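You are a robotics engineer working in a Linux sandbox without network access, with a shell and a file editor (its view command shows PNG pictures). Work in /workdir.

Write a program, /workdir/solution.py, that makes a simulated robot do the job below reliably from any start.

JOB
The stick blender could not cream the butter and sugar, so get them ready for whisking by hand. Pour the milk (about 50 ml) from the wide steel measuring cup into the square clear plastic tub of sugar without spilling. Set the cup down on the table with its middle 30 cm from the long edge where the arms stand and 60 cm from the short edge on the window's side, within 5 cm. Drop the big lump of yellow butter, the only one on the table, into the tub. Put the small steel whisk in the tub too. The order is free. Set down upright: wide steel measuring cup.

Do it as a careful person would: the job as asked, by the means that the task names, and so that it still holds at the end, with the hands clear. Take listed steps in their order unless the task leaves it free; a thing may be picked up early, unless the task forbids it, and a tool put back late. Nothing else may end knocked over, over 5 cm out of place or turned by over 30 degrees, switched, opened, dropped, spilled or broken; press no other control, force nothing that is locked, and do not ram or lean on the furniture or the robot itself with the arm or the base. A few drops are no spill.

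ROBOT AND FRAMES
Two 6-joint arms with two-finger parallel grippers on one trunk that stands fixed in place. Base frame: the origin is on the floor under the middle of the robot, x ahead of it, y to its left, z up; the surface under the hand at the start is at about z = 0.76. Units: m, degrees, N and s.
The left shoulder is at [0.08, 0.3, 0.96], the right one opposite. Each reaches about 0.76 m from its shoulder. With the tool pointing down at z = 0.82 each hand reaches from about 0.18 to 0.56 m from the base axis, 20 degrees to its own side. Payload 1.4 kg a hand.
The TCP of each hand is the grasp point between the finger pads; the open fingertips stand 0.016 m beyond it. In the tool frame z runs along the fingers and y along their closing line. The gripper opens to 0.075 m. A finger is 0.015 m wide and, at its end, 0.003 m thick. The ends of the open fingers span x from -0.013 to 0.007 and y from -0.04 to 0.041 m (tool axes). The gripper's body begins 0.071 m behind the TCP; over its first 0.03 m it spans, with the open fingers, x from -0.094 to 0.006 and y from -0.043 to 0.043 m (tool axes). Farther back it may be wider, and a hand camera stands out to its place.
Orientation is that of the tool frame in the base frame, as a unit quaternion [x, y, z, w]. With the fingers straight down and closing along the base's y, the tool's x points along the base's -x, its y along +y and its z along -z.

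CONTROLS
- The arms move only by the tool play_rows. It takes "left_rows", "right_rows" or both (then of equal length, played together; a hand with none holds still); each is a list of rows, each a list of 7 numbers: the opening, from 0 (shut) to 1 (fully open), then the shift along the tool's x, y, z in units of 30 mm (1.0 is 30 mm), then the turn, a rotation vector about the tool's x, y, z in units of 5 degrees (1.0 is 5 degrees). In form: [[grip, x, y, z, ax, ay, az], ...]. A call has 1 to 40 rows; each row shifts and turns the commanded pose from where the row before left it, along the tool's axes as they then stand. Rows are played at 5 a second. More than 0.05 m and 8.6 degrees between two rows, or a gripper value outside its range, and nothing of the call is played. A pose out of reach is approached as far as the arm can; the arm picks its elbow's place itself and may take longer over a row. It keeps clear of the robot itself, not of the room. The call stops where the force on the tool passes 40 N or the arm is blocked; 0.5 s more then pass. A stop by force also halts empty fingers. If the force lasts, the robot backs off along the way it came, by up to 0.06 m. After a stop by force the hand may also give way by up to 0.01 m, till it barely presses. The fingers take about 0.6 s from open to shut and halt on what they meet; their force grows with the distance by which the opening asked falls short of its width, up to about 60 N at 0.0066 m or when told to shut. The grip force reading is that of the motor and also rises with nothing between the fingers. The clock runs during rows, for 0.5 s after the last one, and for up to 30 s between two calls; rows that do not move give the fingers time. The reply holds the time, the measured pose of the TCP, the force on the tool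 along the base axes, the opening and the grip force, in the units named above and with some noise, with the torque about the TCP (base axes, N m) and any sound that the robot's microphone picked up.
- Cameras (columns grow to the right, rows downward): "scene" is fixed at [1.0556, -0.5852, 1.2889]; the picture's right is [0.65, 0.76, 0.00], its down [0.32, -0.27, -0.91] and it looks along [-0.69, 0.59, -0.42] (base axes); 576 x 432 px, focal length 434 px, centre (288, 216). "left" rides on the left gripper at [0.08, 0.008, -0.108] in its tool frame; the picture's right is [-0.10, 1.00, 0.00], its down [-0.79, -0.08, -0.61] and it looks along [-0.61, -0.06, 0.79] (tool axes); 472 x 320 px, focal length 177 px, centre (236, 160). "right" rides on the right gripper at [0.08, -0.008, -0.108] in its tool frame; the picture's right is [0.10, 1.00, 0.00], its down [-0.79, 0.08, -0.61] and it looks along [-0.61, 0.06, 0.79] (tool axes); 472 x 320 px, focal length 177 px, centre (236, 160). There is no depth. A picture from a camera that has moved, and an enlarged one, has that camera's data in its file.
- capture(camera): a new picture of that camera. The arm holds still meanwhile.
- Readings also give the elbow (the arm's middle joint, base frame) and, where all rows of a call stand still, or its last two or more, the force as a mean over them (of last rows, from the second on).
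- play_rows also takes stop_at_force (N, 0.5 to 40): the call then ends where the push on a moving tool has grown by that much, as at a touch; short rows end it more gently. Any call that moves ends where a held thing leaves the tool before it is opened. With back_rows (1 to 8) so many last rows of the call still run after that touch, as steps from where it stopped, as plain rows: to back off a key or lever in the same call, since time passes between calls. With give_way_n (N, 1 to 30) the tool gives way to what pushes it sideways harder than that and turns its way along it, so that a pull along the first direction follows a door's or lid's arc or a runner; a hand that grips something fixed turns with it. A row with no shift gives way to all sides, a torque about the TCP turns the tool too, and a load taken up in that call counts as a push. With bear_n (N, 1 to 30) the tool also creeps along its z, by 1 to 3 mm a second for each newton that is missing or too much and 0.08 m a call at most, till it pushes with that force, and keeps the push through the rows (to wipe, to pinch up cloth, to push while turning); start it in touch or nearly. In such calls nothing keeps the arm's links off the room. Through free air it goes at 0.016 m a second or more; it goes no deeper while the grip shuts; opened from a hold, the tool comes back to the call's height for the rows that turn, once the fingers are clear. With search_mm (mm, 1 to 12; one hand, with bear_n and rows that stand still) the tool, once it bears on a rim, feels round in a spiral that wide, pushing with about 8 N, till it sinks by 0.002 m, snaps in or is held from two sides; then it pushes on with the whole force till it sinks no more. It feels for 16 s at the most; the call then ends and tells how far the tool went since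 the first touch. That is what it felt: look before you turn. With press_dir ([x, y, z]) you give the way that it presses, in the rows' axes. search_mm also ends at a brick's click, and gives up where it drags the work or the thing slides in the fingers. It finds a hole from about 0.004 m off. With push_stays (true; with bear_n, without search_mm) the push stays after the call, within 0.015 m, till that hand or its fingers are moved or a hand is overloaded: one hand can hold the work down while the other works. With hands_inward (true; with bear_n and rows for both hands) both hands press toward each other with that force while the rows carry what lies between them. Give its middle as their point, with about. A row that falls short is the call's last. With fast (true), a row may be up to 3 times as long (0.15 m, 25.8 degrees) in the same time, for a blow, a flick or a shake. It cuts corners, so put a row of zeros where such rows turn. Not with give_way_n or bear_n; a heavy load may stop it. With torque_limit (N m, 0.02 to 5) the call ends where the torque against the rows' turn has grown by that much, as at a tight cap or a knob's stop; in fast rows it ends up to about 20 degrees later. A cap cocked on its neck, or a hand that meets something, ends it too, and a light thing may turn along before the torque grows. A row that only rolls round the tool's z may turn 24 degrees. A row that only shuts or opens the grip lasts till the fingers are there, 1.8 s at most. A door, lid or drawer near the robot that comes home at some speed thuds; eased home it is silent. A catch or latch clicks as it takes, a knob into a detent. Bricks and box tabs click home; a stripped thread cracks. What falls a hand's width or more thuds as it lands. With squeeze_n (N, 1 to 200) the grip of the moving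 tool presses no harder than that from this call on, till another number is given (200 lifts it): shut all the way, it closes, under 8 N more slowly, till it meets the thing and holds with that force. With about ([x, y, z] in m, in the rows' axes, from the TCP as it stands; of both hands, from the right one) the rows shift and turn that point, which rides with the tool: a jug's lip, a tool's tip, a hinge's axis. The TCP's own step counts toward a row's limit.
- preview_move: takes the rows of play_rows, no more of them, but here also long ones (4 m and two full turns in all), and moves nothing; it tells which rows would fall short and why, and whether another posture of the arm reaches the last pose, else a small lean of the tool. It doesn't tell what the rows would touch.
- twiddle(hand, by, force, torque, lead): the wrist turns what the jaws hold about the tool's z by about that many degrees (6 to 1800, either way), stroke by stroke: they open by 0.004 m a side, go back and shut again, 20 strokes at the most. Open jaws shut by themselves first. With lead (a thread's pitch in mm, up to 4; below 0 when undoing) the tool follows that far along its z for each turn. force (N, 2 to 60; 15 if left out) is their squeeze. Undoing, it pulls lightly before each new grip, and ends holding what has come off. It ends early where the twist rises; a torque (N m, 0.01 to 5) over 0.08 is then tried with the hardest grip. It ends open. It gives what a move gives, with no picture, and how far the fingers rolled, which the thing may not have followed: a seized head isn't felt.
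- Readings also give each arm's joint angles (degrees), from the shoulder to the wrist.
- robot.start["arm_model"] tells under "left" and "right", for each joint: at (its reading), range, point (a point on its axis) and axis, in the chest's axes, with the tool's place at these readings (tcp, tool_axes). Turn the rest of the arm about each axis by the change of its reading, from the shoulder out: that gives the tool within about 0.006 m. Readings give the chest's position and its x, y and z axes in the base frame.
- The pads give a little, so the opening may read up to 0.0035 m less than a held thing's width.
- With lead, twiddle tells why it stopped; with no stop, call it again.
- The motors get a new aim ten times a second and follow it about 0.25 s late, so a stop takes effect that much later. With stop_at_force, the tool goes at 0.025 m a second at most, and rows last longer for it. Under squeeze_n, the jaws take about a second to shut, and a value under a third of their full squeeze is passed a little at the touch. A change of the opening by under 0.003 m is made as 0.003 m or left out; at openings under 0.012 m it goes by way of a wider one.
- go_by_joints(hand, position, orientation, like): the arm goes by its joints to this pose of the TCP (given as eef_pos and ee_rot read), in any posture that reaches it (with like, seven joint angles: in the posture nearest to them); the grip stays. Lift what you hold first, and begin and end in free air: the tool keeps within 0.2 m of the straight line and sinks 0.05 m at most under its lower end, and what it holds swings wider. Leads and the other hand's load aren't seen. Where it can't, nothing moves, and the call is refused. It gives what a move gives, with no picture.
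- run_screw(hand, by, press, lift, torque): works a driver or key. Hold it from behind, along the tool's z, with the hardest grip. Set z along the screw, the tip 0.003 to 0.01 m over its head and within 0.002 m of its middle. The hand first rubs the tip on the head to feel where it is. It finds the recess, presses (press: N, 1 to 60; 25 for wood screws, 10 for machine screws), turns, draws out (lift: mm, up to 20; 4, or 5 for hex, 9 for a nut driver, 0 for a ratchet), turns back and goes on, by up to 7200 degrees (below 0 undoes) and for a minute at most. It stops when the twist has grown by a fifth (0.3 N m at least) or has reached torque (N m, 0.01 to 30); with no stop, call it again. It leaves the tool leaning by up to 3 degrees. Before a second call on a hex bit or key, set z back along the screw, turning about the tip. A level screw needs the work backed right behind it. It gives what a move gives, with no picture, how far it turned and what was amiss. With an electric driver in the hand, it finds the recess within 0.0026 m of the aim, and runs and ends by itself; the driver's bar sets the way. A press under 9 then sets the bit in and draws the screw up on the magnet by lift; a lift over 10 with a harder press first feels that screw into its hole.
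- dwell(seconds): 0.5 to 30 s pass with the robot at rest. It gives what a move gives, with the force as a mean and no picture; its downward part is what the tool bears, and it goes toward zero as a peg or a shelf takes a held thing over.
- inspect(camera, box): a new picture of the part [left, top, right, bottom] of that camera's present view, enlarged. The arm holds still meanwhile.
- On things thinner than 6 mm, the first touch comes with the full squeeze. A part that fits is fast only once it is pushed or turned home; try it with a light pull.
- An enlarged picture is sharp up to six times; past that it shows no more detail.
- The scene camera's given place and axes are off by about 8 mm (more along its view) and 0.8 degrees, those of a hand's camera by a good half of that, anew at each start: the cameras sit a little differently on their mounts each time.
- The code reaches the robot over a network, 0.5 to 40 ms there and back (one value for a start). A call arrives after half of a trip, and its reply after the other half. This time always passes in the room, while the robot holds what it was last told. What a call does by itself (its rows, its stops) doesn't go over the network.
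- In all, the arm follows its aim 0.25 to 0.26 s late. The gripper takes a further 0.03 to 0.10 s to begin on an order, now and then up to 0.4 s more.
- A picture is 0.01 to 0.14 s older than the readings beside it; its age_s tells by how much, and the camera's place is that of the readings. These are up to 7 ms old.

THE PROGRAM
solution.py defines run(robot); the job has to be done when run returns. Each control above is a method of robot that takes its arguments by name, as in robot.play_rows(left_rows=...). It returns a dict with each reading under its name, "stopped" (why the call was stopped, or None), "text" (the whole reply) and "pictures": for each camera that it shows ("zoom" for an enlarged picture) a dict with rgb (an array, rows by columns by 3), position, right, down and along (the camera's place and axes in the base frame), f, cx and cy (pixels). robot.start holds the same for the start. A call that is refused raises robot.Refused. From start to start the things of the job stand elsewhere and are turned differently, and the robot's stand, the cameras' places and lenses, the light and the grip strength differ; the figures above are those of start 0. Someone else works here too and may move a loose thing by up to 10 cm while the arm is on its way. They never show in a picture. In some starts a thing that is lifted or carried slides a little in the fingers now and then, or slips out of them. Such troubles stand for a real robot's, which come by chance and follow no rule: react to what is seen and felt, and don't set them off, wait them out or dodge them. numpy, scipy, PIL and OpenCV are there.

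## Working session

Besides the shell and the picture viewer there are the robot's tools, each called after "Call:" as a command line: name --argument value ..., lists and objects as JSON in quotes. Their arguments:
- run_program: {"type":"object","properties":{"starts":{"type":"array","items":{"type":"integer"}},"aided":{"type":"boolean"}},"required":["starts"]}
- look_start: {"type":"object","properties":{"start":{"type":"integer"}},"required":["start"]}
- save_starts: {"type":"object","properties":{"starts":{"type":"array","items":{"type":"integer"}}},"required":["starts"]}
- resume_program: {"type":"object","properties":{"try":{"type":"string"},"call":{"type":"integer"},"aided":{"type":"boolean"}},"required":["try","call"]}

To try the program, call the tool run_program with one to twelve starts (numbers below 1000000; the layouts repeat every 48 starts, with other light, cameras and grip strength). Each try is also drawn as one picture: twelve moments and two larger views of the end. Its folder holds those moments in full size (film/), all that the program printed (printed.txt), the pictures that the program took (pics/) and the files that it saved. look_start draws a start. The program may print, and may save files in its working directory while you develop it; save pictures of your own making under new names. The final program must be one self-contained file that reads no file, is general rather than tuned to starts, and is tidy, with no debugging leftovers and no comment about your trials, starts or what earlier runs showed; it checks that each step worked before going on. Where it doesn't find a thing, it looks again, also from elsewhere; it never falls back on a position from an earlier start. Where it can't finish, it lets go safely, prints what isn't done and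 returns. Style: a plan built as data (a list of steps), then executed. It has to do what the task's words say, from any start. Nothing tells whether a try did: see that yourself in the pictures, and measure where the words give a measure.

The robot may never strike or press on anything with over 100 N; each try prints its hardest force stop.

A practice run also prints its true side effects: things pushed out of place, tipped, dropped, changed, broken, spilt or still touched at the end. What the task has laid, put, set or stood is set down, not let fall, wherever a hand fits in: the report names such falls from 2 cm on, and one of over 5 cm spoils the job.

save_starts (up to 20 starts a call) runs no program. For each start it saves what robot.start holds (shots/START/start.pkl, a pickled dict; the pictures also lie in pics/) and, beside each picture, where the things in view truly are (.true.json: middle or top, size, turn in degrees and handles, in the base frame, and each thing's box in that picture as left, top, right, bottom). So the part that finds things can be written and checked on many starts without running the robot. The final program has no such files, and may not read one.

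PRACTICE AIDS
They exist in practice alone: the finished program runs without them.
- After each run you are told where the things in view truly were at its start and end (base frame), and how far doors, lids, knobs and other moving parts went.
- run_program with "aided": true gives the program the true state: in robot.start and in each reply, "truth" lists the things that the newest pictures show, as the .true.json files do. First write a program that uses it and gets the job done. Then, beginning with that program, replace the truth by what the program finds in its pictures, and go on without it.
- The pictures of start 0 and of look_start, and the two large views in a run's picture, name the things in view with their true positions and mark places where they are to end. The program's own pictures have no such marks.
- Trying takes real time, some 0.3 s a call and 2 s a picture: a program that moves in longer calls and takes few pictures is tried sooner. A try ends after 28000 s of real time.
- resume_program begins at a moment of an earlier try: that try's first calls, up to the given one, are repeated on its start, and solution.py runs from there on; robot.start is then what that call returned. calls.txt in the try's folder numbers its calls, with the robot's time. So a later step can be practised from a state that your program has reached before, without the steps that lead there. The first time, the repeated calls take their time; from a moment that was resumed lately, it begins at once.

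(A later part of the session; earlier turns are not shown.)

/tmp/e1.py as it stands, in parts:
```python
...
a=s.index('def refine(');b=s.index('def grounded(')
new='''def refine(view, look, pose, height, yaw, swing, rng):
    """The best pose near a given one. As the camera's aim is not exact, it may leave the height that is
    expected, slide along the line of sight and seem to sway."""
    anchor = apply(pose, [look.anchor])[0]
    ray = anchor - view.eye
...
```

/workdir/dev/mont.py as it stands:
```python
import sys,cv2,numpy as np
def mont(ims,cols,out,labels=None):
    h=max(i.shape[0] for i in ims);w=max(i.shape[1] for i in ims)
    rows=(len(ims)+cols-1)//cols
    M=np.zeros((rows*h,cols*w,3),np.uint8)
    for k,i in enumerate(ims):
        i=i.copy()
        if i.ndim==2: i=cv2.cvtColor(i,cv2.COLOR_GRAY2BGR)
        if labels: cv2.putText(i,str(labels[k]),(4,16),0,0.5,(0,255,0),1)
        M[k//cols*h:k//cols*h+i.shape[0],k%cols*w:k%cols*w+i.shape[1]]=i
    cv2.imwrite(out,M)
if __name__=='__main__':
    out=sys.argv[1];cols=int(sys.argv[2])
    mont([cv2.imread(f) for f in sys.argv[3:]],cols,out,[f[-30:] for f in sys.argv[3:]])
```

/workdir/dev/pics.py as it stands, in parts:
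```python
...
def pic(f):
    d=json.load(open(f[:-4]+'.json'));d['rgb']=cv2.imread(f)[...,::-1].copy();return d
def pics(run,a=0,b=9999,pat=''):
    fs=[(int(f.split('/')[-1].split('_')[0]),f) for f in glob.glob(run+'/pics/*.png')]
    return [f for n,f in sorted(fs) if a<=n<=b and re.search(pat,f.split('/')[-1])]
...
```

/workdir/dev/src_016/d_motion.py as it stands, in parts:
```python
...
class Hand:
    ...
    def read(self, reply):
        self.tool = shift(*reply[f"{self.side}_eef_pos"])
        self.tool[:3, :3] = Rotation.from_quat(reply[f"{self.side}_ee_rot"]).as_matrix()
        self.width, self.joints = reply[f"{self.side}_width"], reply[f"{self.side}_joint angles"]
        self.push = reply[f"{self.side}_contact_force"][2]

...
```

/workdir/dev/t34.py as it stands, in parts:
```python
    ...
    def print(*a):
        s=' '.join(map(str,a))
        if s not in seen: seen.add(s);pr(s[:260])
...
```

Call:
run_program --starts '[42,43,44,45,46,47]'

```text
start 42: the program ran to its end; ended at 331 s after 251 calls; force stops 0; side effects: none; picture: runs/019_start42/film.png
truly, at the start (base frame, m): butter piece middle [0.357, -0.126, 0.789], turned 130.0 degrees; clear plastic tub middle [0.695, 0.008, 0.831], turned -92.0 degrees; wide steel measuring cup middle [0.46, 0.081, 0.808], turned 108.0 degrees; small steel whisk middle [0.537, -0.243, 0.783], turned -53.0 degrees; sponge middle [0.45, -0.5, 0.776]; kitchen scale middle [0.745, 0.42, 0.769], turned -90.0 degrees; large glass mixing bowl middle [0.754, -0.517, 0.813], turned -90.0 degrees; steel serving spoon middle [0.802, -0.51, 0.833], turned -173.0 degrees; dial middle [0.66, 0.65, 0.808], turned to 0.0 degrees (shut 0.0, open 355.0)
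truly, at the end (base frame, m): butter piece middle [0.694, -0.015, 0.793], turned 103.0 degrees; clear plastic tub middle [0.695, 0.008, 0.831], turned -92.0 degrees; wide steel measuring cup middle [0.614, 0.163, 0.808], turned -50.0 degrees; baking table top [0.82, 0.09, 0.76], turned -90.0 degrees; small steel whisk middle [0.653, -0.017, 0.863], turned 66.0 degrees; sponge middle [0.45, -0.5, 0.776]; kitchen scale tare button middle [0.659, 0.365, 0.779], slid to -0.0 (shut 0.0, open 0.002)
truly, parts that move: dial turns from 0 (shut) to 355 (open) degrees: 0 at the start, 0 to 0 on the way, 0 at the end; kitchen scale tare button slides from 0 (shut) to 2 (open) mm: -0 at the start, -0 to -0 on the way, -0 at the end; salt mill plunger slides from 0 (shut) to 16 (open) mm: -0 at the start, -0 to -0 on the way, -0 at the end
pour the milk into the tub: the cup could not be taken
All done.

start 43: the program ran to its end; ended at 222 s after 172 calls; force stops 0; side effects: none; picture: runs/019_start43/film.png
truly, at the start (base frame, m): butter piece middle [0.404, -0.203, 0.789], turned 76.0 degrees; clear plastic tub middle [0.568, -0.04, 0.831], turned -165.0 degrees; wide steel measuring cup middle [0.379, 0.168, 0.808], turned -86.0 degrees; small steel whisk middle [0.616, -0.269, 0.783], turned -38.0 degrees; sponge middle [0.4, -0.5, 0.776]; kitchen scale tare button middle [0.609, 0.365, 0.779], slid to -0.0 (shut 0.0, open 0.002); kitchen scale middle [0.695, 0.42, 0.769], turned -90.0 degrees; large glass mixing bowl middle [0.704, -0.517, 0.813], turned -90.0 degrees; steel serving spoon middle [0.752, -0.51, 0.833], turned -173.0 degrees; dial middle [0.61, 0.65, 0.808], turned to 0.0 degrees (shut 0.0, open 355.0); kitchen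 timer middle [0.61, 0.65, 0.777], turned -90.0 degrees; salt mill plunger middle [0.768, -0.099, 0.878], slid to -0.0 (shut 0.0, open 0.016); steel salt mill middle [0.768, -0.099, 0.812], turned -90.0 degrees
truly, at the end (base frame, m): butter piece middle [0.593, -0.053, 0.797], turned 118.0 degrees; clear plastic tub middle [0.568, -0.04, 0.831], turned -165.0 degrees; wide steel measuring cup middle [0.58, 0.16, 0.808], turned -82.0 degrees; baking table top [0.77, 0.09, 0.76], turned -90.0 degrees; small steel whisk middle [0.54, -0.048, 0.871], turned 44.0 degrees; sponge middle [0.4, -0.5, 0.776]; kitchen scale tare button middle [0.609, 0.365, 0.779], slid to -0.0 (shut 0.0, open 0.002)
truly, parts that move: kitchen scale tare button slides from 0 (shut) to 2 (open) mm: -0 at the start, -0 to -0 on the way, -0 at the end; dial turns from 0 (shut) to 355 (open) degrees: 0 at the start, 0 to 0 on the way, 0 at the end; salt mill plunger slides from 0 (shut) to 16 (open) mm: -0 at the start, -0 to -0 on the way, -0 at the end
All done.

start 44: the program ran to its end; ended at 244 s after 176 calls; force stops 0; side effects: none; picture: runs/019_start44/film.png
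truly, at the start (base frame, m): butter piece middle [0.484, -0.007, 0.789], turned 170.0 degrees; clear plastic tub middle [0.667, -0.161, 0.831], turned -130.0 degrees; wide steel measuring cup middle [0.581, 0.235, 0.808], turned 107.0 degrees; baking table top [0.82, 0.09, 0.76], turned -90.0 degrees; small steel whisk middle [0.455, -0.32, 0.783], turned 104.0 degrees; sponge middle [0.45, -0.5, 0.776]; kitchen scale tare button middle [0.659, 0.365, 0.779], slid to -0.0 (shut 0.0, open 0.002); kitchen scale middle [0.745, 0.42, 0.769], turned -90.0 degrees; large glass mixing bowl middle [0.754, -0.517, 0.813], turned -90.0 degrees; steel serving spoon middle [0.802, -0.51, 0.833], turned -173.0 degrees; dial middle [0.66, 0.65, 0.808], turned to 0.0 degrees (shut 0.0, open 355.0)
truly, at the end (base frame, m): butter piece middle [0.68, -0.181, 0.797], turned 113.0 degrees; clear plastic tub middle [0.667, -0.161, 0.831], turned -130.0 degrees; wide steel measuring cup middle [0.636, 0.16, 0.808], turned -49.0 degrees; baking table top [0.82, 0.09, 0.76], turned -90.0 degrees; small steel whisk middle [0.691, -0.167, 0.872], turned 152.0 degrees; sponge middle [0.45, -0.5, 0.776]; kitchen scale tare button middle [0.659, 0.365, 0.779], slid to -0.0 (shut 0.0, open 0.002)
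truly, parts that move: kitchen scale tare button slides from 0 (shut) to 2 (open) mm: -0 at the start, -0 to -0 on the way, -0 at the end; dial turns from 0 (shut) to 355 (open) degrees: 0 at the start, 0 to 0 on the way, 0 at the end; salt mill plunger slides from 0 (shut) to 16 (open) mm: -0 at the start, -0 to -0 on the way, -0 at the end
All done.

start 45: the program ran to its end; ended at 328 s after 238 calls; force stops 0; side effects: none; picture: runs/019_start45/film.png
truly, at the start (base frame, m): butter piece middle [0.372, -0.162, 0.789], turned 2.0 degrees; clear plastic tub middle [0.615, 0.034, 0.831], turned -89.0 degrees; wide steel measuring cup middle [0.38, 0.102, 0.808], turned 99.0 degrees; baking table top [0.77, 0.14, 0.76], turned -90.0 degrees; small steel whisk middle [0.555, -0.193, 0.783], turned -34.0 degrees; sponge middle [0.4, -0.45, 0.776]; large glass mixing bowl middle [0.704, -0.467, 0.813], turned -90.0 degrees; kitchen scale middle [0.695, 0.47, 0.769], turned -90.0 degrees; steel serving spoon middle [0.752, -0.46, 0.833], turned -173.0 degrees; salt mill plunger middle [0.768, -0.049, 0.878], slid to -0.0 (shut 0.0, open 0.016)
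truly, at the end (base frame, m): butter piece middle [0.621, 0.008, 0.795], turned 102.0 degrees; clear plastic tub middle [0.615, 0.034, 0.831], turned -89.0 degrees; wide steel measuring cup middle [0.599, 0.228, 0.808], turned -81.0 degrees; baking table top [0.77, 0.14, 0.76], turned -90.0 degrees; small steel whisk middle [0.629, 0.013, 0.862], turned 129.0 degrees; sponge middle [0.4, -0.45, 0.776]; kitchen scale tare button middle [0.609, 0.415, 0.779], slid to -0.0 (shut 0.0, open 0.002)
truly, parts that move: salt mill plunger slides from 0 (shut) to 16 (open) mm: -0 at the start, -0 to -0 on the way, -0 at the end; kitchen scale tare button slides from 0 (shut) to 2 (open) mm: -0 at the start, -0 to -0 on the way, -0 at the end; dial turns from 0 (shut) to 355 (open) degrees: 0 at the start, 0 to 0 on the way, 0 at the end
All done.

start 46: the program ran to its end; ended at 293 s after 216 calls; force stops 0; side effects: none; picture: runs/019_start46/film.png
truly, at the start (base frame, m): butter piece middle [0.401, -0.008, 0.789], turned -124.0 degrees; clear plastic tub middle [0.61, -0.076, 0.831], turned 109.0 degrees; wide steel measuring cup middle [0.405, 0.124, 0.808], turned 142.0 degrees; baking table top [0.77, 0.09, 0.76], turned -90.0 degrees; small steel whisk middle [0.372, -0.353, 0.783], turned -37.0 degrees; sponge middle [0.4, -0.5, 0.776]; kitchen scale tare button middle [0.609, 0.365, 0.779], slid to -0.0 (shut 0.0, open 0.002); kitchen scale middle [0.695, 0.42, 0.769], turned -90.0 degrees; large glass mixing bowl middle [0.704, -0.517, 0.813], turned -90.0 degrees; steel serving spoon middle [0.752, -0.51, 0.833], turned -173.0 degrees; dial middle [0.61, 0.65, 0.808], turned to 0.0 degrees (shut 0.0, open 355.0);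 kitchen timer middle [0.61, 0.65, 0.777], turned -90.0 degrees; salt mill plunger middle [0.768, -0.099, 0.878], slid to -0.0 (shut 0.0, open 0.016); steel salt mill middle [0.768, -0.099, 0.812], turned -90.0 degrees
truly, at the end (base frame, m): butter piece middle [0.628, -0.051, 0.801], turned -125.0 degrees; clear plastic tub middle [0.61, -0.076, 0.831], turned 109.0 degrees; wide steel measuring cup middle [0.594, 0.161, 0.808], turned -49.0 degrees; baking table top [0.77, 0.09, 0.76], turned -90.0 degrees; small steel whisk middle [0.621, -0.06, 0.863], turned -123.0 degrees; sponge middle [0.4, -0.5, 0.776]; kitchen scale tare button middle [0.609, 0.365, 0.779], slid to -0.0 (shut 0.0, open 0.002)
truly, parts that move: kitchen scale tare button slides from 0 (shut) to 2 (open) mm: -0 at the start, -0 to -0 on the way, -0 at the end; dial turns from 0 (shut) to 355 (open) degrees: 0 at the start, 0 to 0 on the way, 0 at the end; salt mill plunger slides from 0 (shut) to 16 (open) mm: -0 at the start, -0 to -0 on the way, -0 at the end
All done.

start 47: the program ran to its end; ended at 329 s after 249 calls; force stops 0; side effects: none; picture: runs/019_start47/film.png
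truly, at the start (base frame, m): butter piece middle [0.29, -0.058, 0.789], turned -163.0 degrees; clear plastic tub middle [0.585, -0.079, 0.831], turned 2.0 degrees; wide steel measuring cup middle [0.298, 0.17, 0.808], turned -150.0 degrees; baking table top [0.72, 0.14, 0.76], turned -90.0 degrees; small steel whisk middle [0.376, -0.275, 0.783], turned -21.0 degrees; sponge middle [0.35, -0.45, 0.776]; large glass mixing bowl middle [0.654, -0.467, 0.813], turned -90.0 degrees; kitchen scale middle [0.645, 0.47, 0.769], turned -90.0 degrees; steel serving spoon middle [0.702, -0.46, 0.833], turned -173.0 degrees; salt mill plunger middle [0.718, -0.049, 0.878], slid to -0.0 (shut 0.0, open 0.016); steel salt mill middle [0.718, -0.049, 0.812], turned -90.0 degrees; gold butter wrapper middle [0.798, -0.299, 0.788], turned -112.0 degrees; white baking powder tub middle [0.794, -0.398, 0.81], turned -105.0 degrees; strawberry middle [0.776, -0.14, 0.781], turned 8.0 degrees; strawberry middle [0.797, -0.172, 0.78], turned -134.0 degrees; green flour bag middle [0.8, 0.204, 0.872]
truly, at the end (base frame, m): butter piece middle [0.604, -0.1, 0.799], turned 110.0 degrees; clear plastic tub middle [0.585, -0.079, 0.831], turned 1.0 degrees; wide steel measuring cup middle [0.531, 0.196, 0.808], turned -38.0 degrees; baking table top [0.72, 0.14, 0.76], turned -90.0 degrees; small steel whisk middle [0.574, -0.099, 0.864], turned 86.0 degrees; sponge middle [0.35, -0.45, 0.776]; kitchen scale tare button middle [0.559, 0.415, 0.779], slid to -0.0 (shut 0.0, open 0.002); large glass mixing bowl middle [0.654, -0.467, 0.813], turned -90.0 degrees; steel serving spoon middle [0.702, -0.46, 0.833], turned -173.0 degrees; kitchen scale middle [0.645, 0.47, 0.769], turned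 -90.0 degrees
truly, parts that move: salt mill plunger slides from 0 (shut) to 16 (open) mm: -0 at the start, -0 to -0 on the way, -0 at the end; kitchen scale tare button slides from 0 (shut) to 2 (open) mm: -0 at the start, -0 to -0 on the way, -0 at the end; dial turns from 0 (shut) to 355 (open) degrees: 0 at the start, 0 to 0 on the way, 0 at the end
All done.
```

```bash
cd /workdir; ls runs/019_start42 runs/019_start42/film; python3 - <<'E'
import numpy as np
d={42:([.614,.163],[.45,-.5]),43:([.58,.16],[.4,-.5]),44:([.636,.16],[.45,-.5]),45:([.599,.228],[.4,-.45]),46:([.594,.161],[.4,-.5]),47:([.531,.196],[.35,-.45])}
for k,(c,s) in d.items():
    e=np.array(c)-s-[.18,.65];print(k,(e*1000).round(),round(np.linalg.norm(e)*1000))
E
for s in 42 43 44 45 46 47; do tail -3 runs/019_start$s/printed.txt; done
```

```text
runs/019_start42:
calls.txt
film
film.png
pics
printed.txt
solution.py

runs/019_start42/film:
00_0s.png
01_23s.png
02_56s.png
03_65s.png
04_78s.png
05_123s.png
06_161s.png
07_222s.png
08_230s.png
09_259s.png
10_330s.png
11_331s.png
42 [-16.  13.] 21
43 [-0. 10.] 10
44 [ 6. 10.] 12
45 [19. 28.] 34
46 [14. 11.] 18
47 [ 1. -4.] 4
pour the milk into the tub: the cup could not be taken
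All done.
All done.
All done.
All done.
All done.
All done.
```

View /workdir/runs/019_start42/film.png

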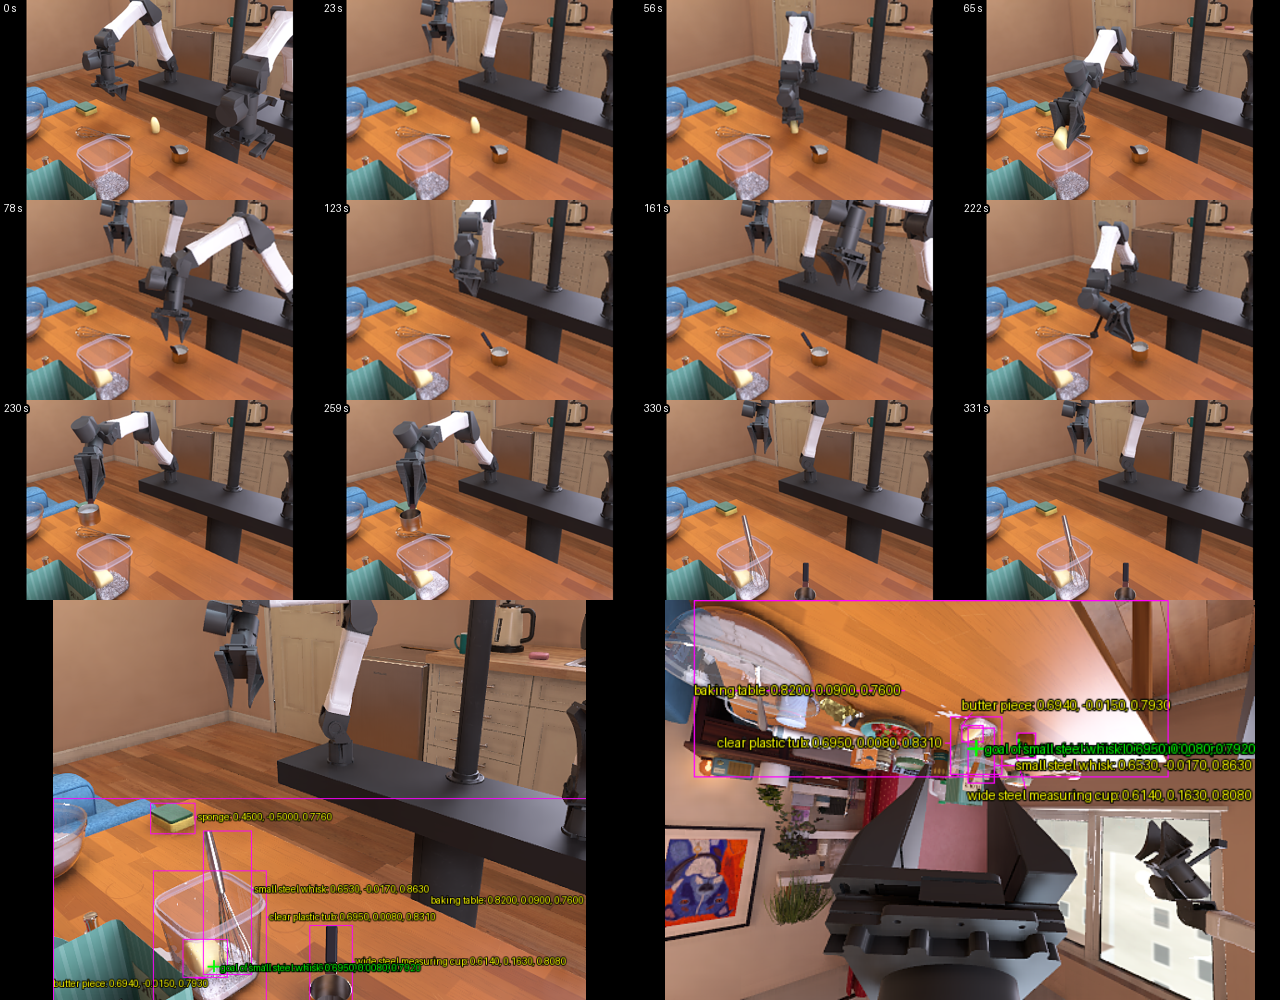

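```bash
cd /workdir; python3 - <<'E'
import cv2,glob,numpy as np
ims=[]
for s in range(42,48):
    f=sorted(glob.glob(f'runs/019_start{s}/film/*'))[-1];im=cv2.imread(f);cv2.putText(im,str(s),(5,25),0,.8,(0,255,0),2);ims.append(im)
print(ims[0].shape)
cv2.imwrite('v/a.png',np.vstack([np.hstack(ims[:3]),np.hstack(ims[3:])]))
E
cut -c1-150 runs/019_start42/calls.txt | sed -n 55,190p | awk '{printf "%s | ", $0} NR%2==0{print ""}' | cut -c1-260 | head -70
```

```text
(400, 640, 3)
55 49.8 s play_rows | 56 50.9 s play_rows | 
57 53.1 s play_rows | 58 56.1 s play_rows | 
59 58.6 s play_rows | 60 58.6 s capture | 
61 63.7 s play_rows | 62 63.7 s capture | 
63 65.4 s play_rows | 64 65.4 s capture | 
65 66.6 s play_rows | 66 68.2 s play_rows | 
67 72.3 s play_rows | 68 72.3 s capture | 
69 72.4 s capture | 70 72.5 s inspect | 
71 72.6 s capture | 72 72.6 s inspect | 
73 76.4 s play_rows | 74 76.4 s capture | 
75 76.6 s inspect | 76 78.4 s play_rows | 
77 79.5 s play_rows | 78 79.5 s capture | 
79 81.1 s play_rows | 80 82.2 s play_rows | 
81 83.3 s play_rows | 82 85.6 s play_rows | 
83 86.7 s play_rows | 84 88.0 s play_rows | 
85 89.2 s play_rows | 86 90.5 s play_rows | 
87 91.8 s play_rows | 88 94.1 s play_rows | 
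89 100.7 s play_rows | 90 101.8 s play_rows | 
91 103.3 s play_rows | 92 104.2 s play_rows | 
93 105.1 s play_rows | 94 106.0 s play_rows | 
95 106.8 s play_rows | 96 107.9 s play_rows | 
97 110.0 s play_rows | 98 113.2 s play_rows | 
99 116.6 s play_rows | 100 116.6 s capture | 
101 116.9 s inspect | 102 122.8 s play_rows | 
103 122.8 s capture | 104 123.0 s inspect | 
105 128.8 s play_rows | 106 128.8 s capture | 
107 129.1 s inspect | 108 134.1 s play_rows | 
109 134.2 s capture | 110 134.3 s inspect | 
111 139.1 s play_rows | 112 139.1 s capture | 
113 139.3 s inspect | 114 144.2 s play_rows | 
115 144.2 s capture | 116 144.4 s inspect | 
117 147.2 s play_rows | 118 147.2 s capture | 
119 150.3 s play_rows | 120 150.3 s capture | 
121 150.5 s inspect | 122 152.5 s play_rows | 
123 152.5 s capture | 124 152.7 s inspect | 
125 155.3 s play_rows | 126 155.3 s capture | 
127 158.2 s play_rows | 128 158.2 s capture | 
129 158.4 s inspect | 130 160.4 s play_rows | 
131 160.4 s capture | 132 160.6 s inspect | 
133 163.3 s play_rows | 134 163.3 s capture | 
135 163.6 s inspect | 136 163.8 s capture | 
137 164.2 s inspect | 138 167.8 s play_rows | 
139 167.8 s capture | 140 168.1 s inspect | 
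141 171.5 s play_rows | 142 174.7 s play_rows | 
143 174.8 s capture | 144 174.9 s inspect | 
145 178.1 s play_rows | 146 178.1 s capture | 
147 181.2 s play_rows | 148 181.2 s capture | 
149 181.4 s inspect | 150 181.5 s inspect | 
151 183.6 s play_rows | 152 183.6 s capture | 
153 183.8 s inspect | 154 186.5 s play_rows | 
155 186.5 s capture | 156 189.3 s play_rows | 
157 189.3 s capture | 158 189.5 s inspect | 
159 191.7 s play_rows | 160 191.8 s capture | 
161 191.9 s inspect | 162 194.5 s play_rows | 
163 194.5 s capture | 164 194.8 s inspect | 
165 194.9 s capture | 166 195.4 s inspect | 
167 198.9 s play_rows | 168 199.0 s capture | 
169 199.2 s inspect | 170 204.2 s play_rows | 
171 204.2 s capture | 172 204.3 s inspect | 
173 209.1 s play_rows | 174 209.1 s capture | 
175 209.3 s inspect | 176 211.2 s play_rows | 
177 212.3 s play_rows | 178 212.3 s capture | 
179 213.9 s play_rows | 180 215.0 s play_rows | 
181 216.1 s play_rows | 182 218.4 s play_rows | 
183 219.5 s play_rows | 184 221.8 s play_rows | 
185 221.8 s capture | 186 222.0 s capture | 
187 222.1 s capture | 188 222.1 s inspect | 
189 222.3 s capture | 190 222.3 s inspect | 
```

View /workdir/v/a.png

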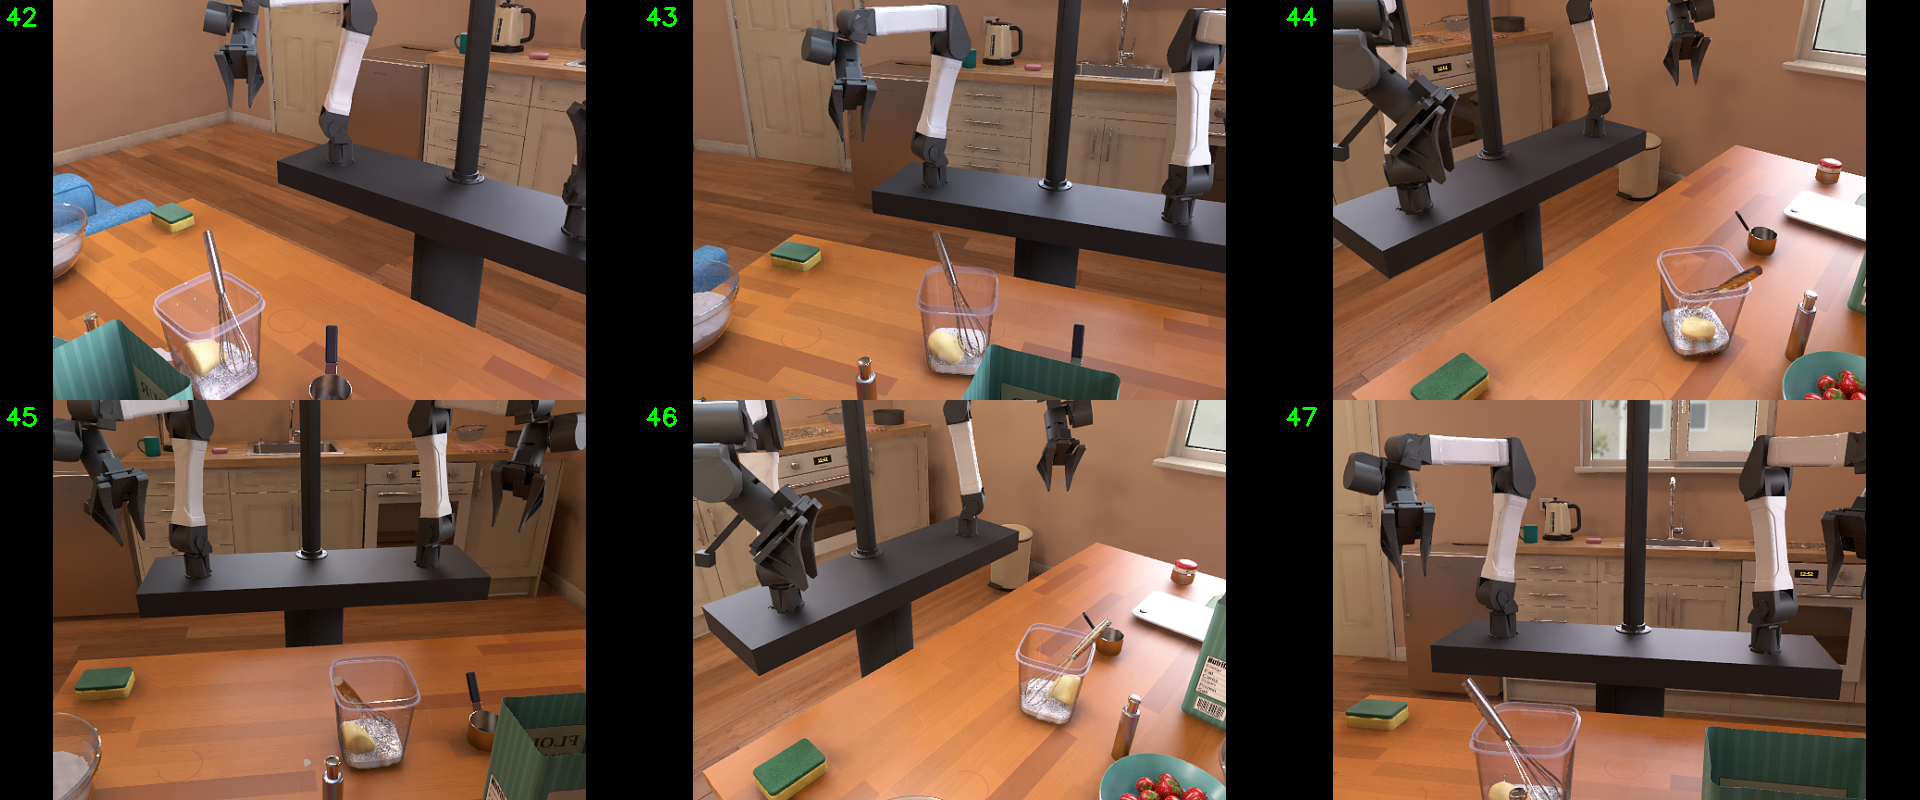

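```bash
cd /workdir; cat dev/pics.py; python3 dev/pics.py runs/019_start42 100-178 '.*' 8 240; cp v/a.png v/b.png; python3 - <<'E'
import cv2,glob,numpy as np
fs=sorted(glob.glob('runs/019_start45/film/*'));ims=[]
for f in fs:
    im=cv2.imread(f)[130:,200:560].copy();cv2.putText(im,f.split('/')[-1],(5,25),0,.6,(0,255,0),2);ims.append(im)
cv2.imwrite('v/a.png',np.vstack([np.hstack(ims[i:i+4]) for i in (0,4,8)]))
E
```

```text
import glob,json,re,cv2,numpy as np,sys
sys.path.insert(0,'/workdir/dev')
from mont import mont
def pic(f):
    d=json.load(open(f[:-4]+'.json'));d['rgb']=cv2.imread(f)[...,::-1].copy();return d
def pics(run,a=0,b=9999,pat=''):
    fs=[(int(f.split('/')[-1].split('_')[0]),f) for f in glob.glob(run+'/pics/*.png')]
    return [f for n,f in sorted(fs) if a<=n<=b and re.search(pat,f.split('/')[-1])]
def times(run): return {int(l.split()[0]):(float(l.split()[1]),l.split()[3]) for l in open(run+'/calls.txt') if l[0].isdigit()}
if __name__=='__main__':
    run='runs/'+sys.argv[1];T=times(run);fs=[]
    for r in sys.argv[2].split(','):
        a,b=(r.split('-')*2)[:2];fs+=pics(run,int(a),int(b),sys.argv[3])
    w=int(sys.argv[5]);ims=[cv2.imread(f) for f in fs];ims=[cv2.resize(i,(w,int(w*i.shape[0]/i.shape[1])),interpolation=cv2.INTER_AREA) for i in ims]
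    mont(ims,int(sys.argv[4]),'v/a.png',[f.split('/')[-1][:-4]+f" {T.get(int(f.split('/')[-1].split('_')[0]),(0,))[0]:.0f}s" for f in fs]);print(len(fs))Traceback (most recent call last):
  File "/workdir/dev/pics.py", line 11, in <module>
    run='runs/'+sys.argv[1];T=times(run);fs=[]
                              ~~~~~^^^^^
  File "/workdir/dev/pics.py", line 9, in times
    def times(run): return {int(l.split()[0]):(float(l.split()[1]),l.split()[3]) for l in open(run+'/calls.txt') if l[0].isdigit()}
                                                                                          ~~~~^^^^^^^^^^^^^^^^^^
FileNotFoundError: [Errno 2] No such file or directory: 'runs/runs/019_start42/calls.txt'
```

View /workdir/v/a.png

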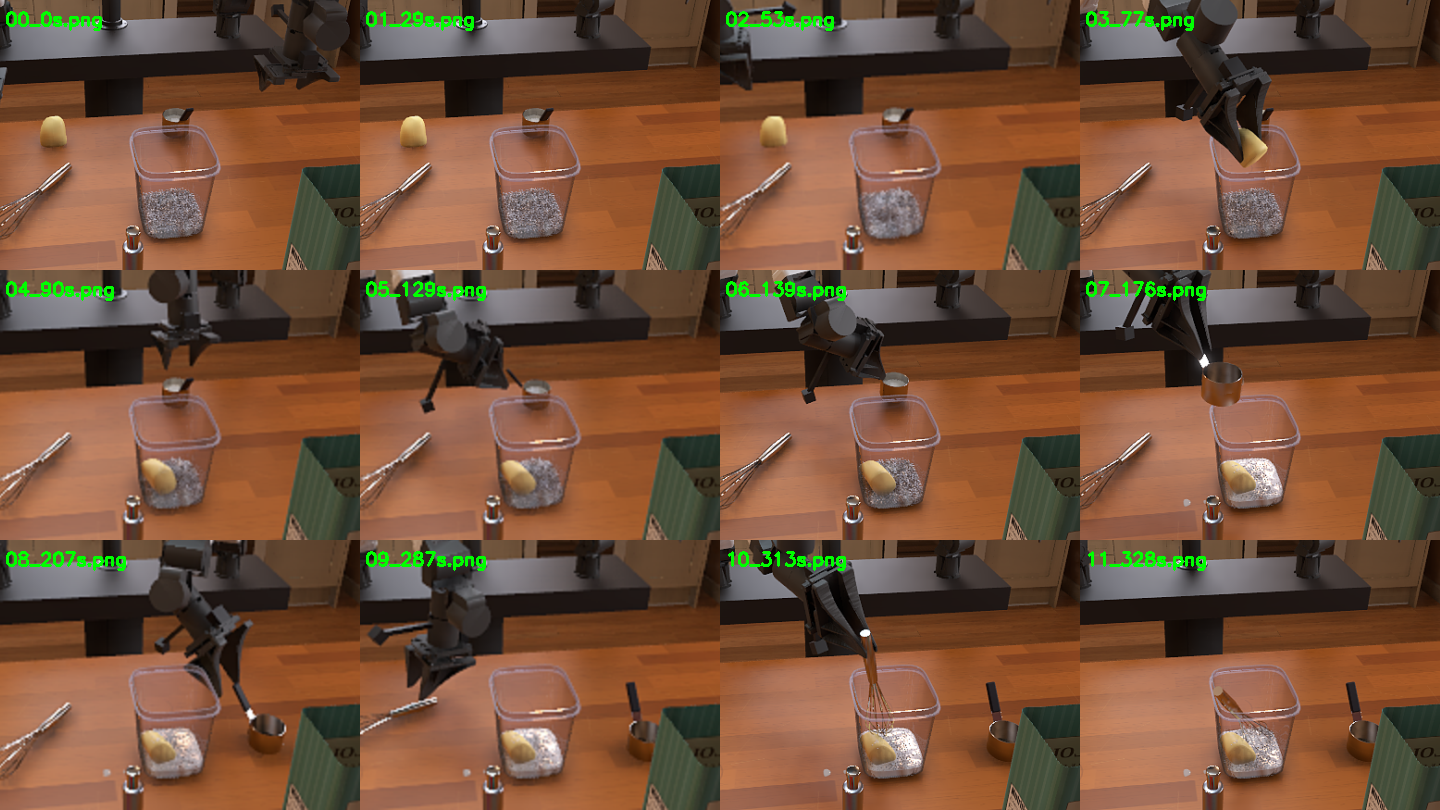

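View /workdir/v/b.png

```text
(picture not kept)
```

```bash
cd /workdir; python3 dev/pics.py 019_start42 100-178 '.*' 8 220; ls runs/019_start42/pics | sed -n 60,70p; cat dev/un.py | head -30
```

```text
37
037_zoom.png
038_zoom.json
038_zoom.png
039_scene.json
039_scene.png
040_zoom.json
040_zoom.png
041_zoom.json
041_zoom.png
042_zoom.json
042_zoom.png
# helpers for unaided runs (pictures only)
exec(open('/workdir/dev/lib.py').read())
from pics import pic,pics
import os
def mount(side):
    s=OUTWARD[side];M=shift(0.08,0.008*s,-0.108);M[:3,:3]=Rotation.from_matrix(np.array([[-0.10*s,1,0],[-0.79,-0.08*s,-0.61],[-0.61,-0.06*s,0.79]]).T).as_matrix();return M
def uview(f,cam=None,width=.075):
    p=pic(f);cam=cam or f.split('_')[-1][:-4];v=View(p)
    if cam!='scene':
        v.tool=v.camera@inverse(mount(cam))
        for c in gripper_covers(v.tool,width): v.cover(c)
    v.cam=cam;v.p=p;return v
class ZR:
    def inspect(s,camera,box):
        p=s.p;l,t,r,b=box;H,W=p['rgb'].shape[:2];k=min(W/(r-l),H/(b-t))
        return {'pictures':{'zoom':dict(p,rgb=cv2.resize(p['rgb'][t:b,l:r],None,fx=k,fy=k,interpolation=cv2.INTER_CUBIC),f=p['f']*k,cx=(p['cx']-l)*k,cy=(p['cy']-t)*k)}}
HH=namedtuple('H','tool width')
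def eyes_for(v):
    r=ZR();r.p=v.p;return Eyes(r,{v.cam:HH(v.tool,.075)} if v.cam!='scene' else {})
TUB={36:(.455,.326,-43),37:(.582,.043,-103),38:(.701,-.175,81),39:(.607,-.13,-37),40:(.565,-.118,122),41:(.531,.035,-28)}
```

View /workdir/v/a.png

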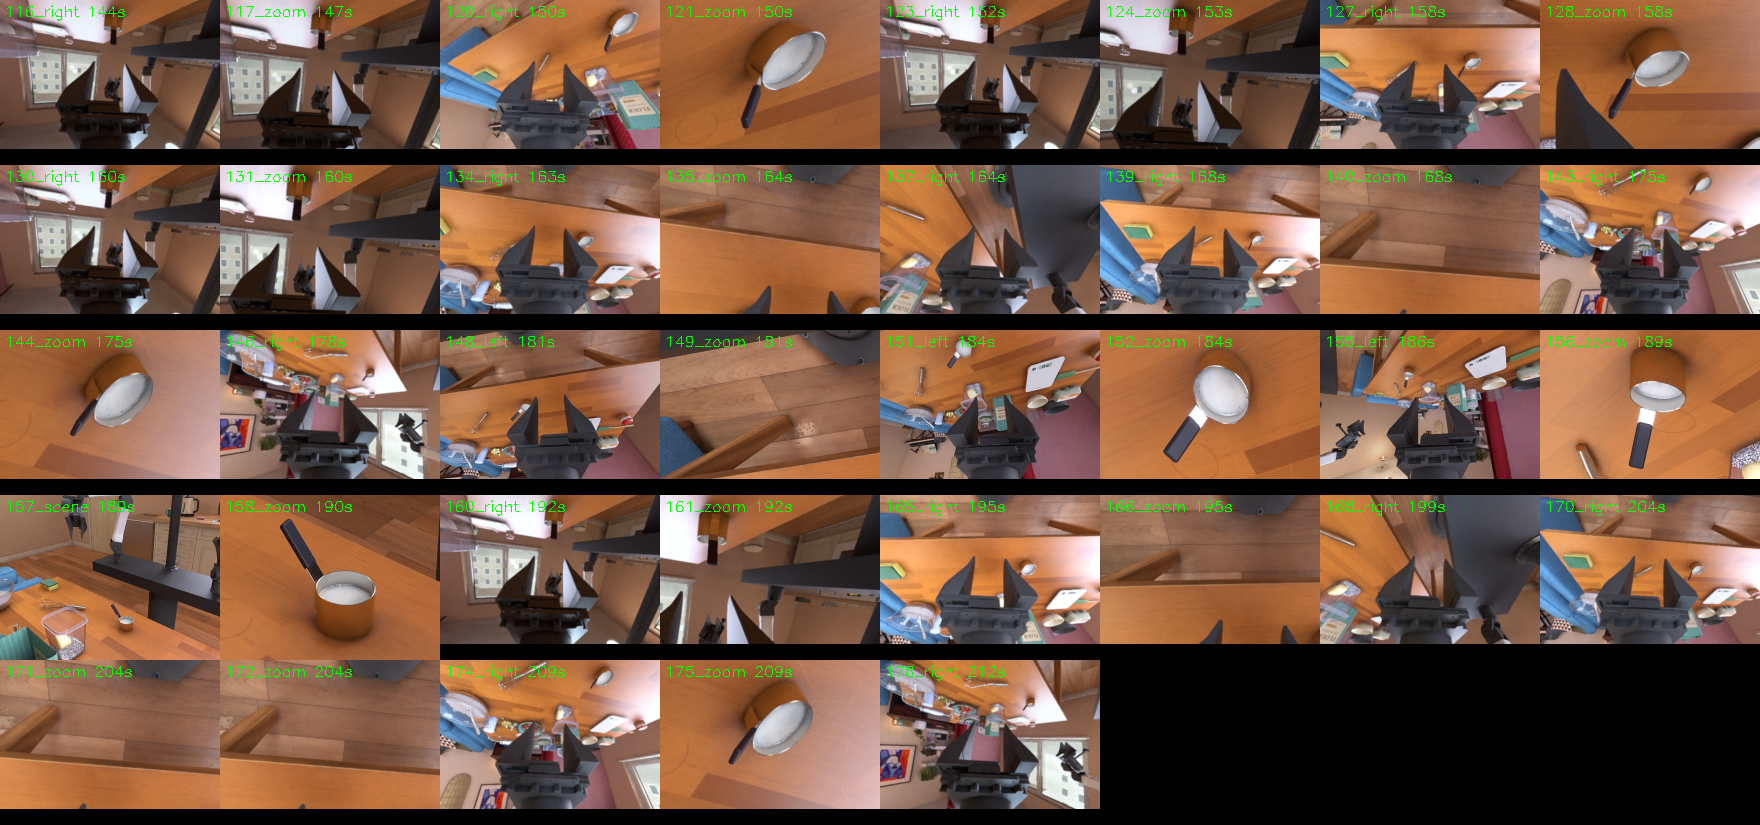

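```bash
cd /workdir; cat > dev/t70.py <<'E'
exec(open('dev/un.py').read())
run='runs/019_start42'
for f in pics(run,70,200):
    p=pic(f);n=f.split('/')[-1][:-4]
    if 'zoom' in n: continue
    print(n,np.round(p['position'],3).tolist(),np.round(p['along'],2).tolist(),{k:v for k,v in p.items() if 'time' in k or 'call' in k})
E
python3 dev/t70.py; grep -n "class Eyes" -A75 src/b_seeing.py; grep -n "^def search" -B32 -A42 src/b_seeing.py
```

```text
071_scene [1.023, 0.538, 1.32] [-0.66, -0.63, -0.4] {}
073_scene [1.023, 0.538, 1.32] [-0.66, -0.63, -0.4] {}
078_scene [1.023, 0.538, 1.32] [-0.66, -0.63, -0.4] {}
079_scene [1.023, 0.538, 1.32] [-0.66, -0.63, -0.4] {}
081_left [0.21, 0.469, 1.072] [0.74, -0.65, -0.15] {}
084_left [0.3, 0.031, 1.0] [0.9, 0.2, -0.38] {}
089_left [0.36, 0.033, 0.92] [0.88, 0.29, -0.38] {}
116_right [0.534, -0.189, 0.876] [-0.33, 0.92, 0.19] {}
120_right [0.282, -0.07, 1.035] [0.71, -0.33, -0.62] {}
123_right [0.527, -0.174, 0.876] [-0.34, 0.92, 0.19] {}
127_right [0.216, -0.099, 1.034] [0.79, -0.01, -0.62] {}
130_right [0.507, -0.184, 0.876] [-0.26, 0.95, 0.19] {}
134_right [0.257, -0.11, 1.053] [0.6, 0.1, -0.79] {}
137_right [0.213, -0.193, 1.056] [0.21, 0.57, -0.8] {}
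139_right [0.192, -0.207, 1.1] [0.65, 0.06, -0.76] {}
143_right [0.322, -0.185, 1.137] [0.85, 0.21, -0.48] {}
146_right [0.21, -0.468, 1.072] [0.74, 0.65, -0.16] {}
148_left [0.193, 0.21, 1.101] [0.66, -0.06, -0.75] {}
151_left [0.326, 0.189, 1.136] [0.86, -0.21, -0.47] {}
155_left [0.212, 0.468, 1.074] [0.74, -0.65, -0.16] {}
157_scene [1.023, 0.538, 1.32] [-0.66, -0.63, -0.4] {}
160_right [0.53, -0.183, 0.877] [-0.31, 0.93, 0.19] {}
165_right [0.237, -0.094, 1.058] [0.61, 0.01, -0.79] {}
168_right [0.199, -0.187, 1.056] [0.17, 0.58, -0.8] {}
170_right [0.193, -0.207, 1.1] [0.65, 0.06, -0.76] {}
174_right [0.326, -0.185, 1.138] [0.85, 0.21, -0.47] {}
178_right [0.213, -0.469, 1.074] [0.74, 0.65, -0.16] {}
180_left [0.192, 0.208, 1.1] [0.66, -0.06, -0.75] {}
183_left [0.324, 0.187, 1.136] [0.86, -0.21, -0.47] {}
186_left [0.211, 0.466, 1.073] [0.74, -0.65, -0.16] {}
188_scene [1.023, 0.538, 1.32] [-0.66, -0.63, -0.4] {}
191_right [0.532, -0.182, 0.876] [-0.32, 0.93, 0.19] {}
194_right [0.253, -0.097, 1.052] [0.61, 0.02, -0.79] {}
198_right [0.479, -0.183, 0.875] [-0.17, 0.97, 0.19] {}
404:class Eyes:
405-    """The three cameras."""
406-
407-    def __init__(self, robot, hands):
408-        self.robot, self.hands = robot, hands
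409-
410-    def view(self, camera, box=None):
411-        if box is None:
412-            picture = self.robot.capture(camera=camera)["pictures"][camera]
413-        else:
414-            picture = self.robot.inspect(camera=camera, box=box)["pictures"]["zoom"]
415-        return View(picture, [cover for hand in self.hands.values() for cover in gripper_covers(hand.tool, hand.width)])
416-
417-    def enlarge(self, camera, view, point, radius):
418-        """An enlarged picture of a ball round a point in a view."""
419-        pixel, depth = view.project(point)
420-        half = view.size * np.clip(view.focal * radius / max(depth, 0.01) / view.size[1], 0.08, 0.5)
421-        middle = np.clip(pixel, half, view.size - half)
422-        return self.view(camera, [int(v) for v in (*(middle - half), *(middle + half))])
423-
424-    def sight(self, camera, view, name, around, radius, tub=None):
425-        """Where a thing is in a view, if an enlarged picture bears it out; else None."""
426-        fits = [fit for look in LOOKS[name] for fit in search(view, look, around, radius) if is_credible(view, name, fit, tub)]
427-        for fit in sorted(fits, key=lambda fit: -fit.score)[:2]:
428-            look = fit.look
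429-            if fit.score > 0.85 * look.least:
430-                close = self.enlarge(camera, view, apply(fit.pose, [look.middle])[0], look.radius)
431-                better = search(close, look, fit.pose, 0.008, 45, 2, TABLE)
432-                if better and better[0].score > look.least:
433-                    return better[0]
434-        return None
230-        if part.along is not None:
231-            along = np.atleast_2d(part.along).astype(np.float32) @ np.swapaxes(local[:, :3, :3], 1, 2)
232-            dx, dy = np.moveaxis(along[..., :2] - flat * along[..., 2:], -1, 0)
233-            values = (values[..., 0] * (dx * dx - dy * dy) + values[..., 1] * 2 * dx * dy) / (dx * dx + dy * dy + 1e-12)
234-        total = total + part.weight * (values * seen).mean(-1)
235-        shown, whole = shown + max(part.weight, 0) * seen.mean(-1), whole + max(part.weight, 0)
236-    return total / np.maximum(0.85 * shown + 0.15 * whole, 0.6 * whole)
237-
238-
239-def refine(view, look, pose, height, yaw, swing, rng):
240-    """The best pose near a given one. As the camera's aim is not exact, it may leave the height that is
241-    expected, slide along the line of sight and seem to sway."""
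242-    anchor = apply(pose, [look.anchor])[0]
243-    ray = anchor - view.eye
244-    slack = 0.006 + 0.035 * np.hypot(*ray[:2])
245-    slide = 0.04 * np.linalg.norm(ray) / np.clip(-1.4 * unit(ray)[2], 0.25, 1)
246-    axes = np.vstack([np.linalg.svd(ray[None])[2][1:], unit(ray)])
247-    mean, scatter = np.zeros(6), np.diag([0.005, 0.005, slide, 5.0, look.sway, look.sway]) ** 2
248-    for tolerance in np.geomspace(0.005, 0.0012, 10):
249-        trials = np.vstack([mean, rng.multivariate_normal(mean, scatter, 160)])
250-        pivots = shift(*(anchor + trials[:, :3] @ axes).T)
251-        upright = turn("z", yaw_of(pose) + trials[:, 3]) @ shift(*-np.array(look.anchor))
252-        poses, swayed = pivots @ upright, pivots @ turn("x", trials[:, 4]) @ turn("y", trials[:, 5]) @ upright
253-        doubt = (((poses[:, 2, 3] - height) / slack) ** 2 + ((trials[:, 4:] / 4) ** 2).sum(-1)
254-                 + 2 * (wrap(yaw_of(poses) - yaw) / swing) ** 2 * (swing < 45))
255-        scores = agreement(view, look, swayed, tolerance) - 0.01 * doubt
256-        best = np.argsort(-scores)[:16]
257-        scatter = 0.4 * scatter + 0.6 * np.cov(trials[best].T)
258-        mean = trials[best[:6]].mean(0)
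259-    return Sighting(poses[best[0]], scores[best[0]], view.eye, look)
260-
261-
262:def search(view, look, around, radius, swing=180, count=4, height=None):
263-    """Fits of a thing within a radius and a swing of a pose, best first; they keep near its height or a given one."""
264-    dx, dy = mesh(*[np.arange(-int(radius / 0.007), int(radius / 0.007) + 1) * 0.007] * 2)
265-    anchors = apply(around, [look.anchor])[0] + np.c_[dx, dy, 0 * dx][np.hypot(dx, dy) <= radius]
266-    if radius > 0.06:
267-        anchors = anchors[(view.at(view.cue(look.cue, 1) * view.free, anchors) > 0.3) & within_reach(anchors)]
268-    if not len(anchors):
269-        return []
270-    steps = min(swing, look.period / 2) // 10
271-    k, yaw = mesh(np.arange(len(anchors)), yaw_of(around) + 10 * np.arange(-steps, steps + 1))
272-    poses = shift(*anchors[k.astype(int)].T) @ turn("z", yaw) @ shift(*-np.array(look.anchor))
273-    scores = np.concatenate([agreement(view, look, some, 0.005) for some in np.array_split(poses, len(poses) // 1500 + 1)])
274-    rng, fits = np.random.default_rng(0), []
275-    while len(fits) < count and scores.max() > 0:
276-        best = poses[np.argmax(scores)]
277-        fits.append(refine(view, look, best, height or around[2, 3], yaw_of(around), swing, rng))
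278-        same = np.linalg.norm(place_of(poses) - place_of(best), axis=-1) < min(0.025, radius / 2)
279-        scores[same & (np.abs(wrap(yaw_of(poses) - yaw_of(best), look.period)) < look.period / 9)] = 0
280-    return sorted(fits, key=lambda fit: -fit.score)
281-
282-
283-def grounded(sighting):
284-    """The pose at which the line of sight puts a thing on the table."""
285-    ray = apply(sighting.pose, [sighting.look.middle])[0] - sighting.eye
286-    return shift(*ray * (TABLE - sighting.pose[2, 3]) / min(ray[2], -0.05)) @ sighting.pose
287-
288-
289-def same_place(a, b):
290-    """Whether two sightings by one camera agree; they are less sure along its line of sight."""
291-    step, ray = place_of(grounded(a)) - place_of(grounded(b)), unit((place_of(b.pose) - b.eye) * [1, 1, 0])
292-    return np.linalg.norm(step - 0.4 * (step @ ray) * ray) < 0.017
293-
294-
295-def is_credible(view, name, fit, tub):
296-    """Rules out fits in the tub or along its rim, which looks much like steel, and a whisk whose wires don't show."""
297-    if name == "whisk" and view.at(view.free, apply(fit.pose, [WHISK_BULB]))[0] < 0.5:
298-        return False
299-    if tub is None or name == "tub":
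300-        return True
301-    rays = apply(fit.pose, np.linspace(WHISK_END, WHISK_BULB, 7)) - view.eye
302-    at_rim = view.eye + rays * (TABLE + TUB_HEIGHT - view.eye[2]) / rays[:, 2:]
303-    return gap(tub, grounded(fit))[0] > 0.05 and (name != "whisk" or np.median(tub_distance(tub, at_rim)) > 0.03)
304-
```

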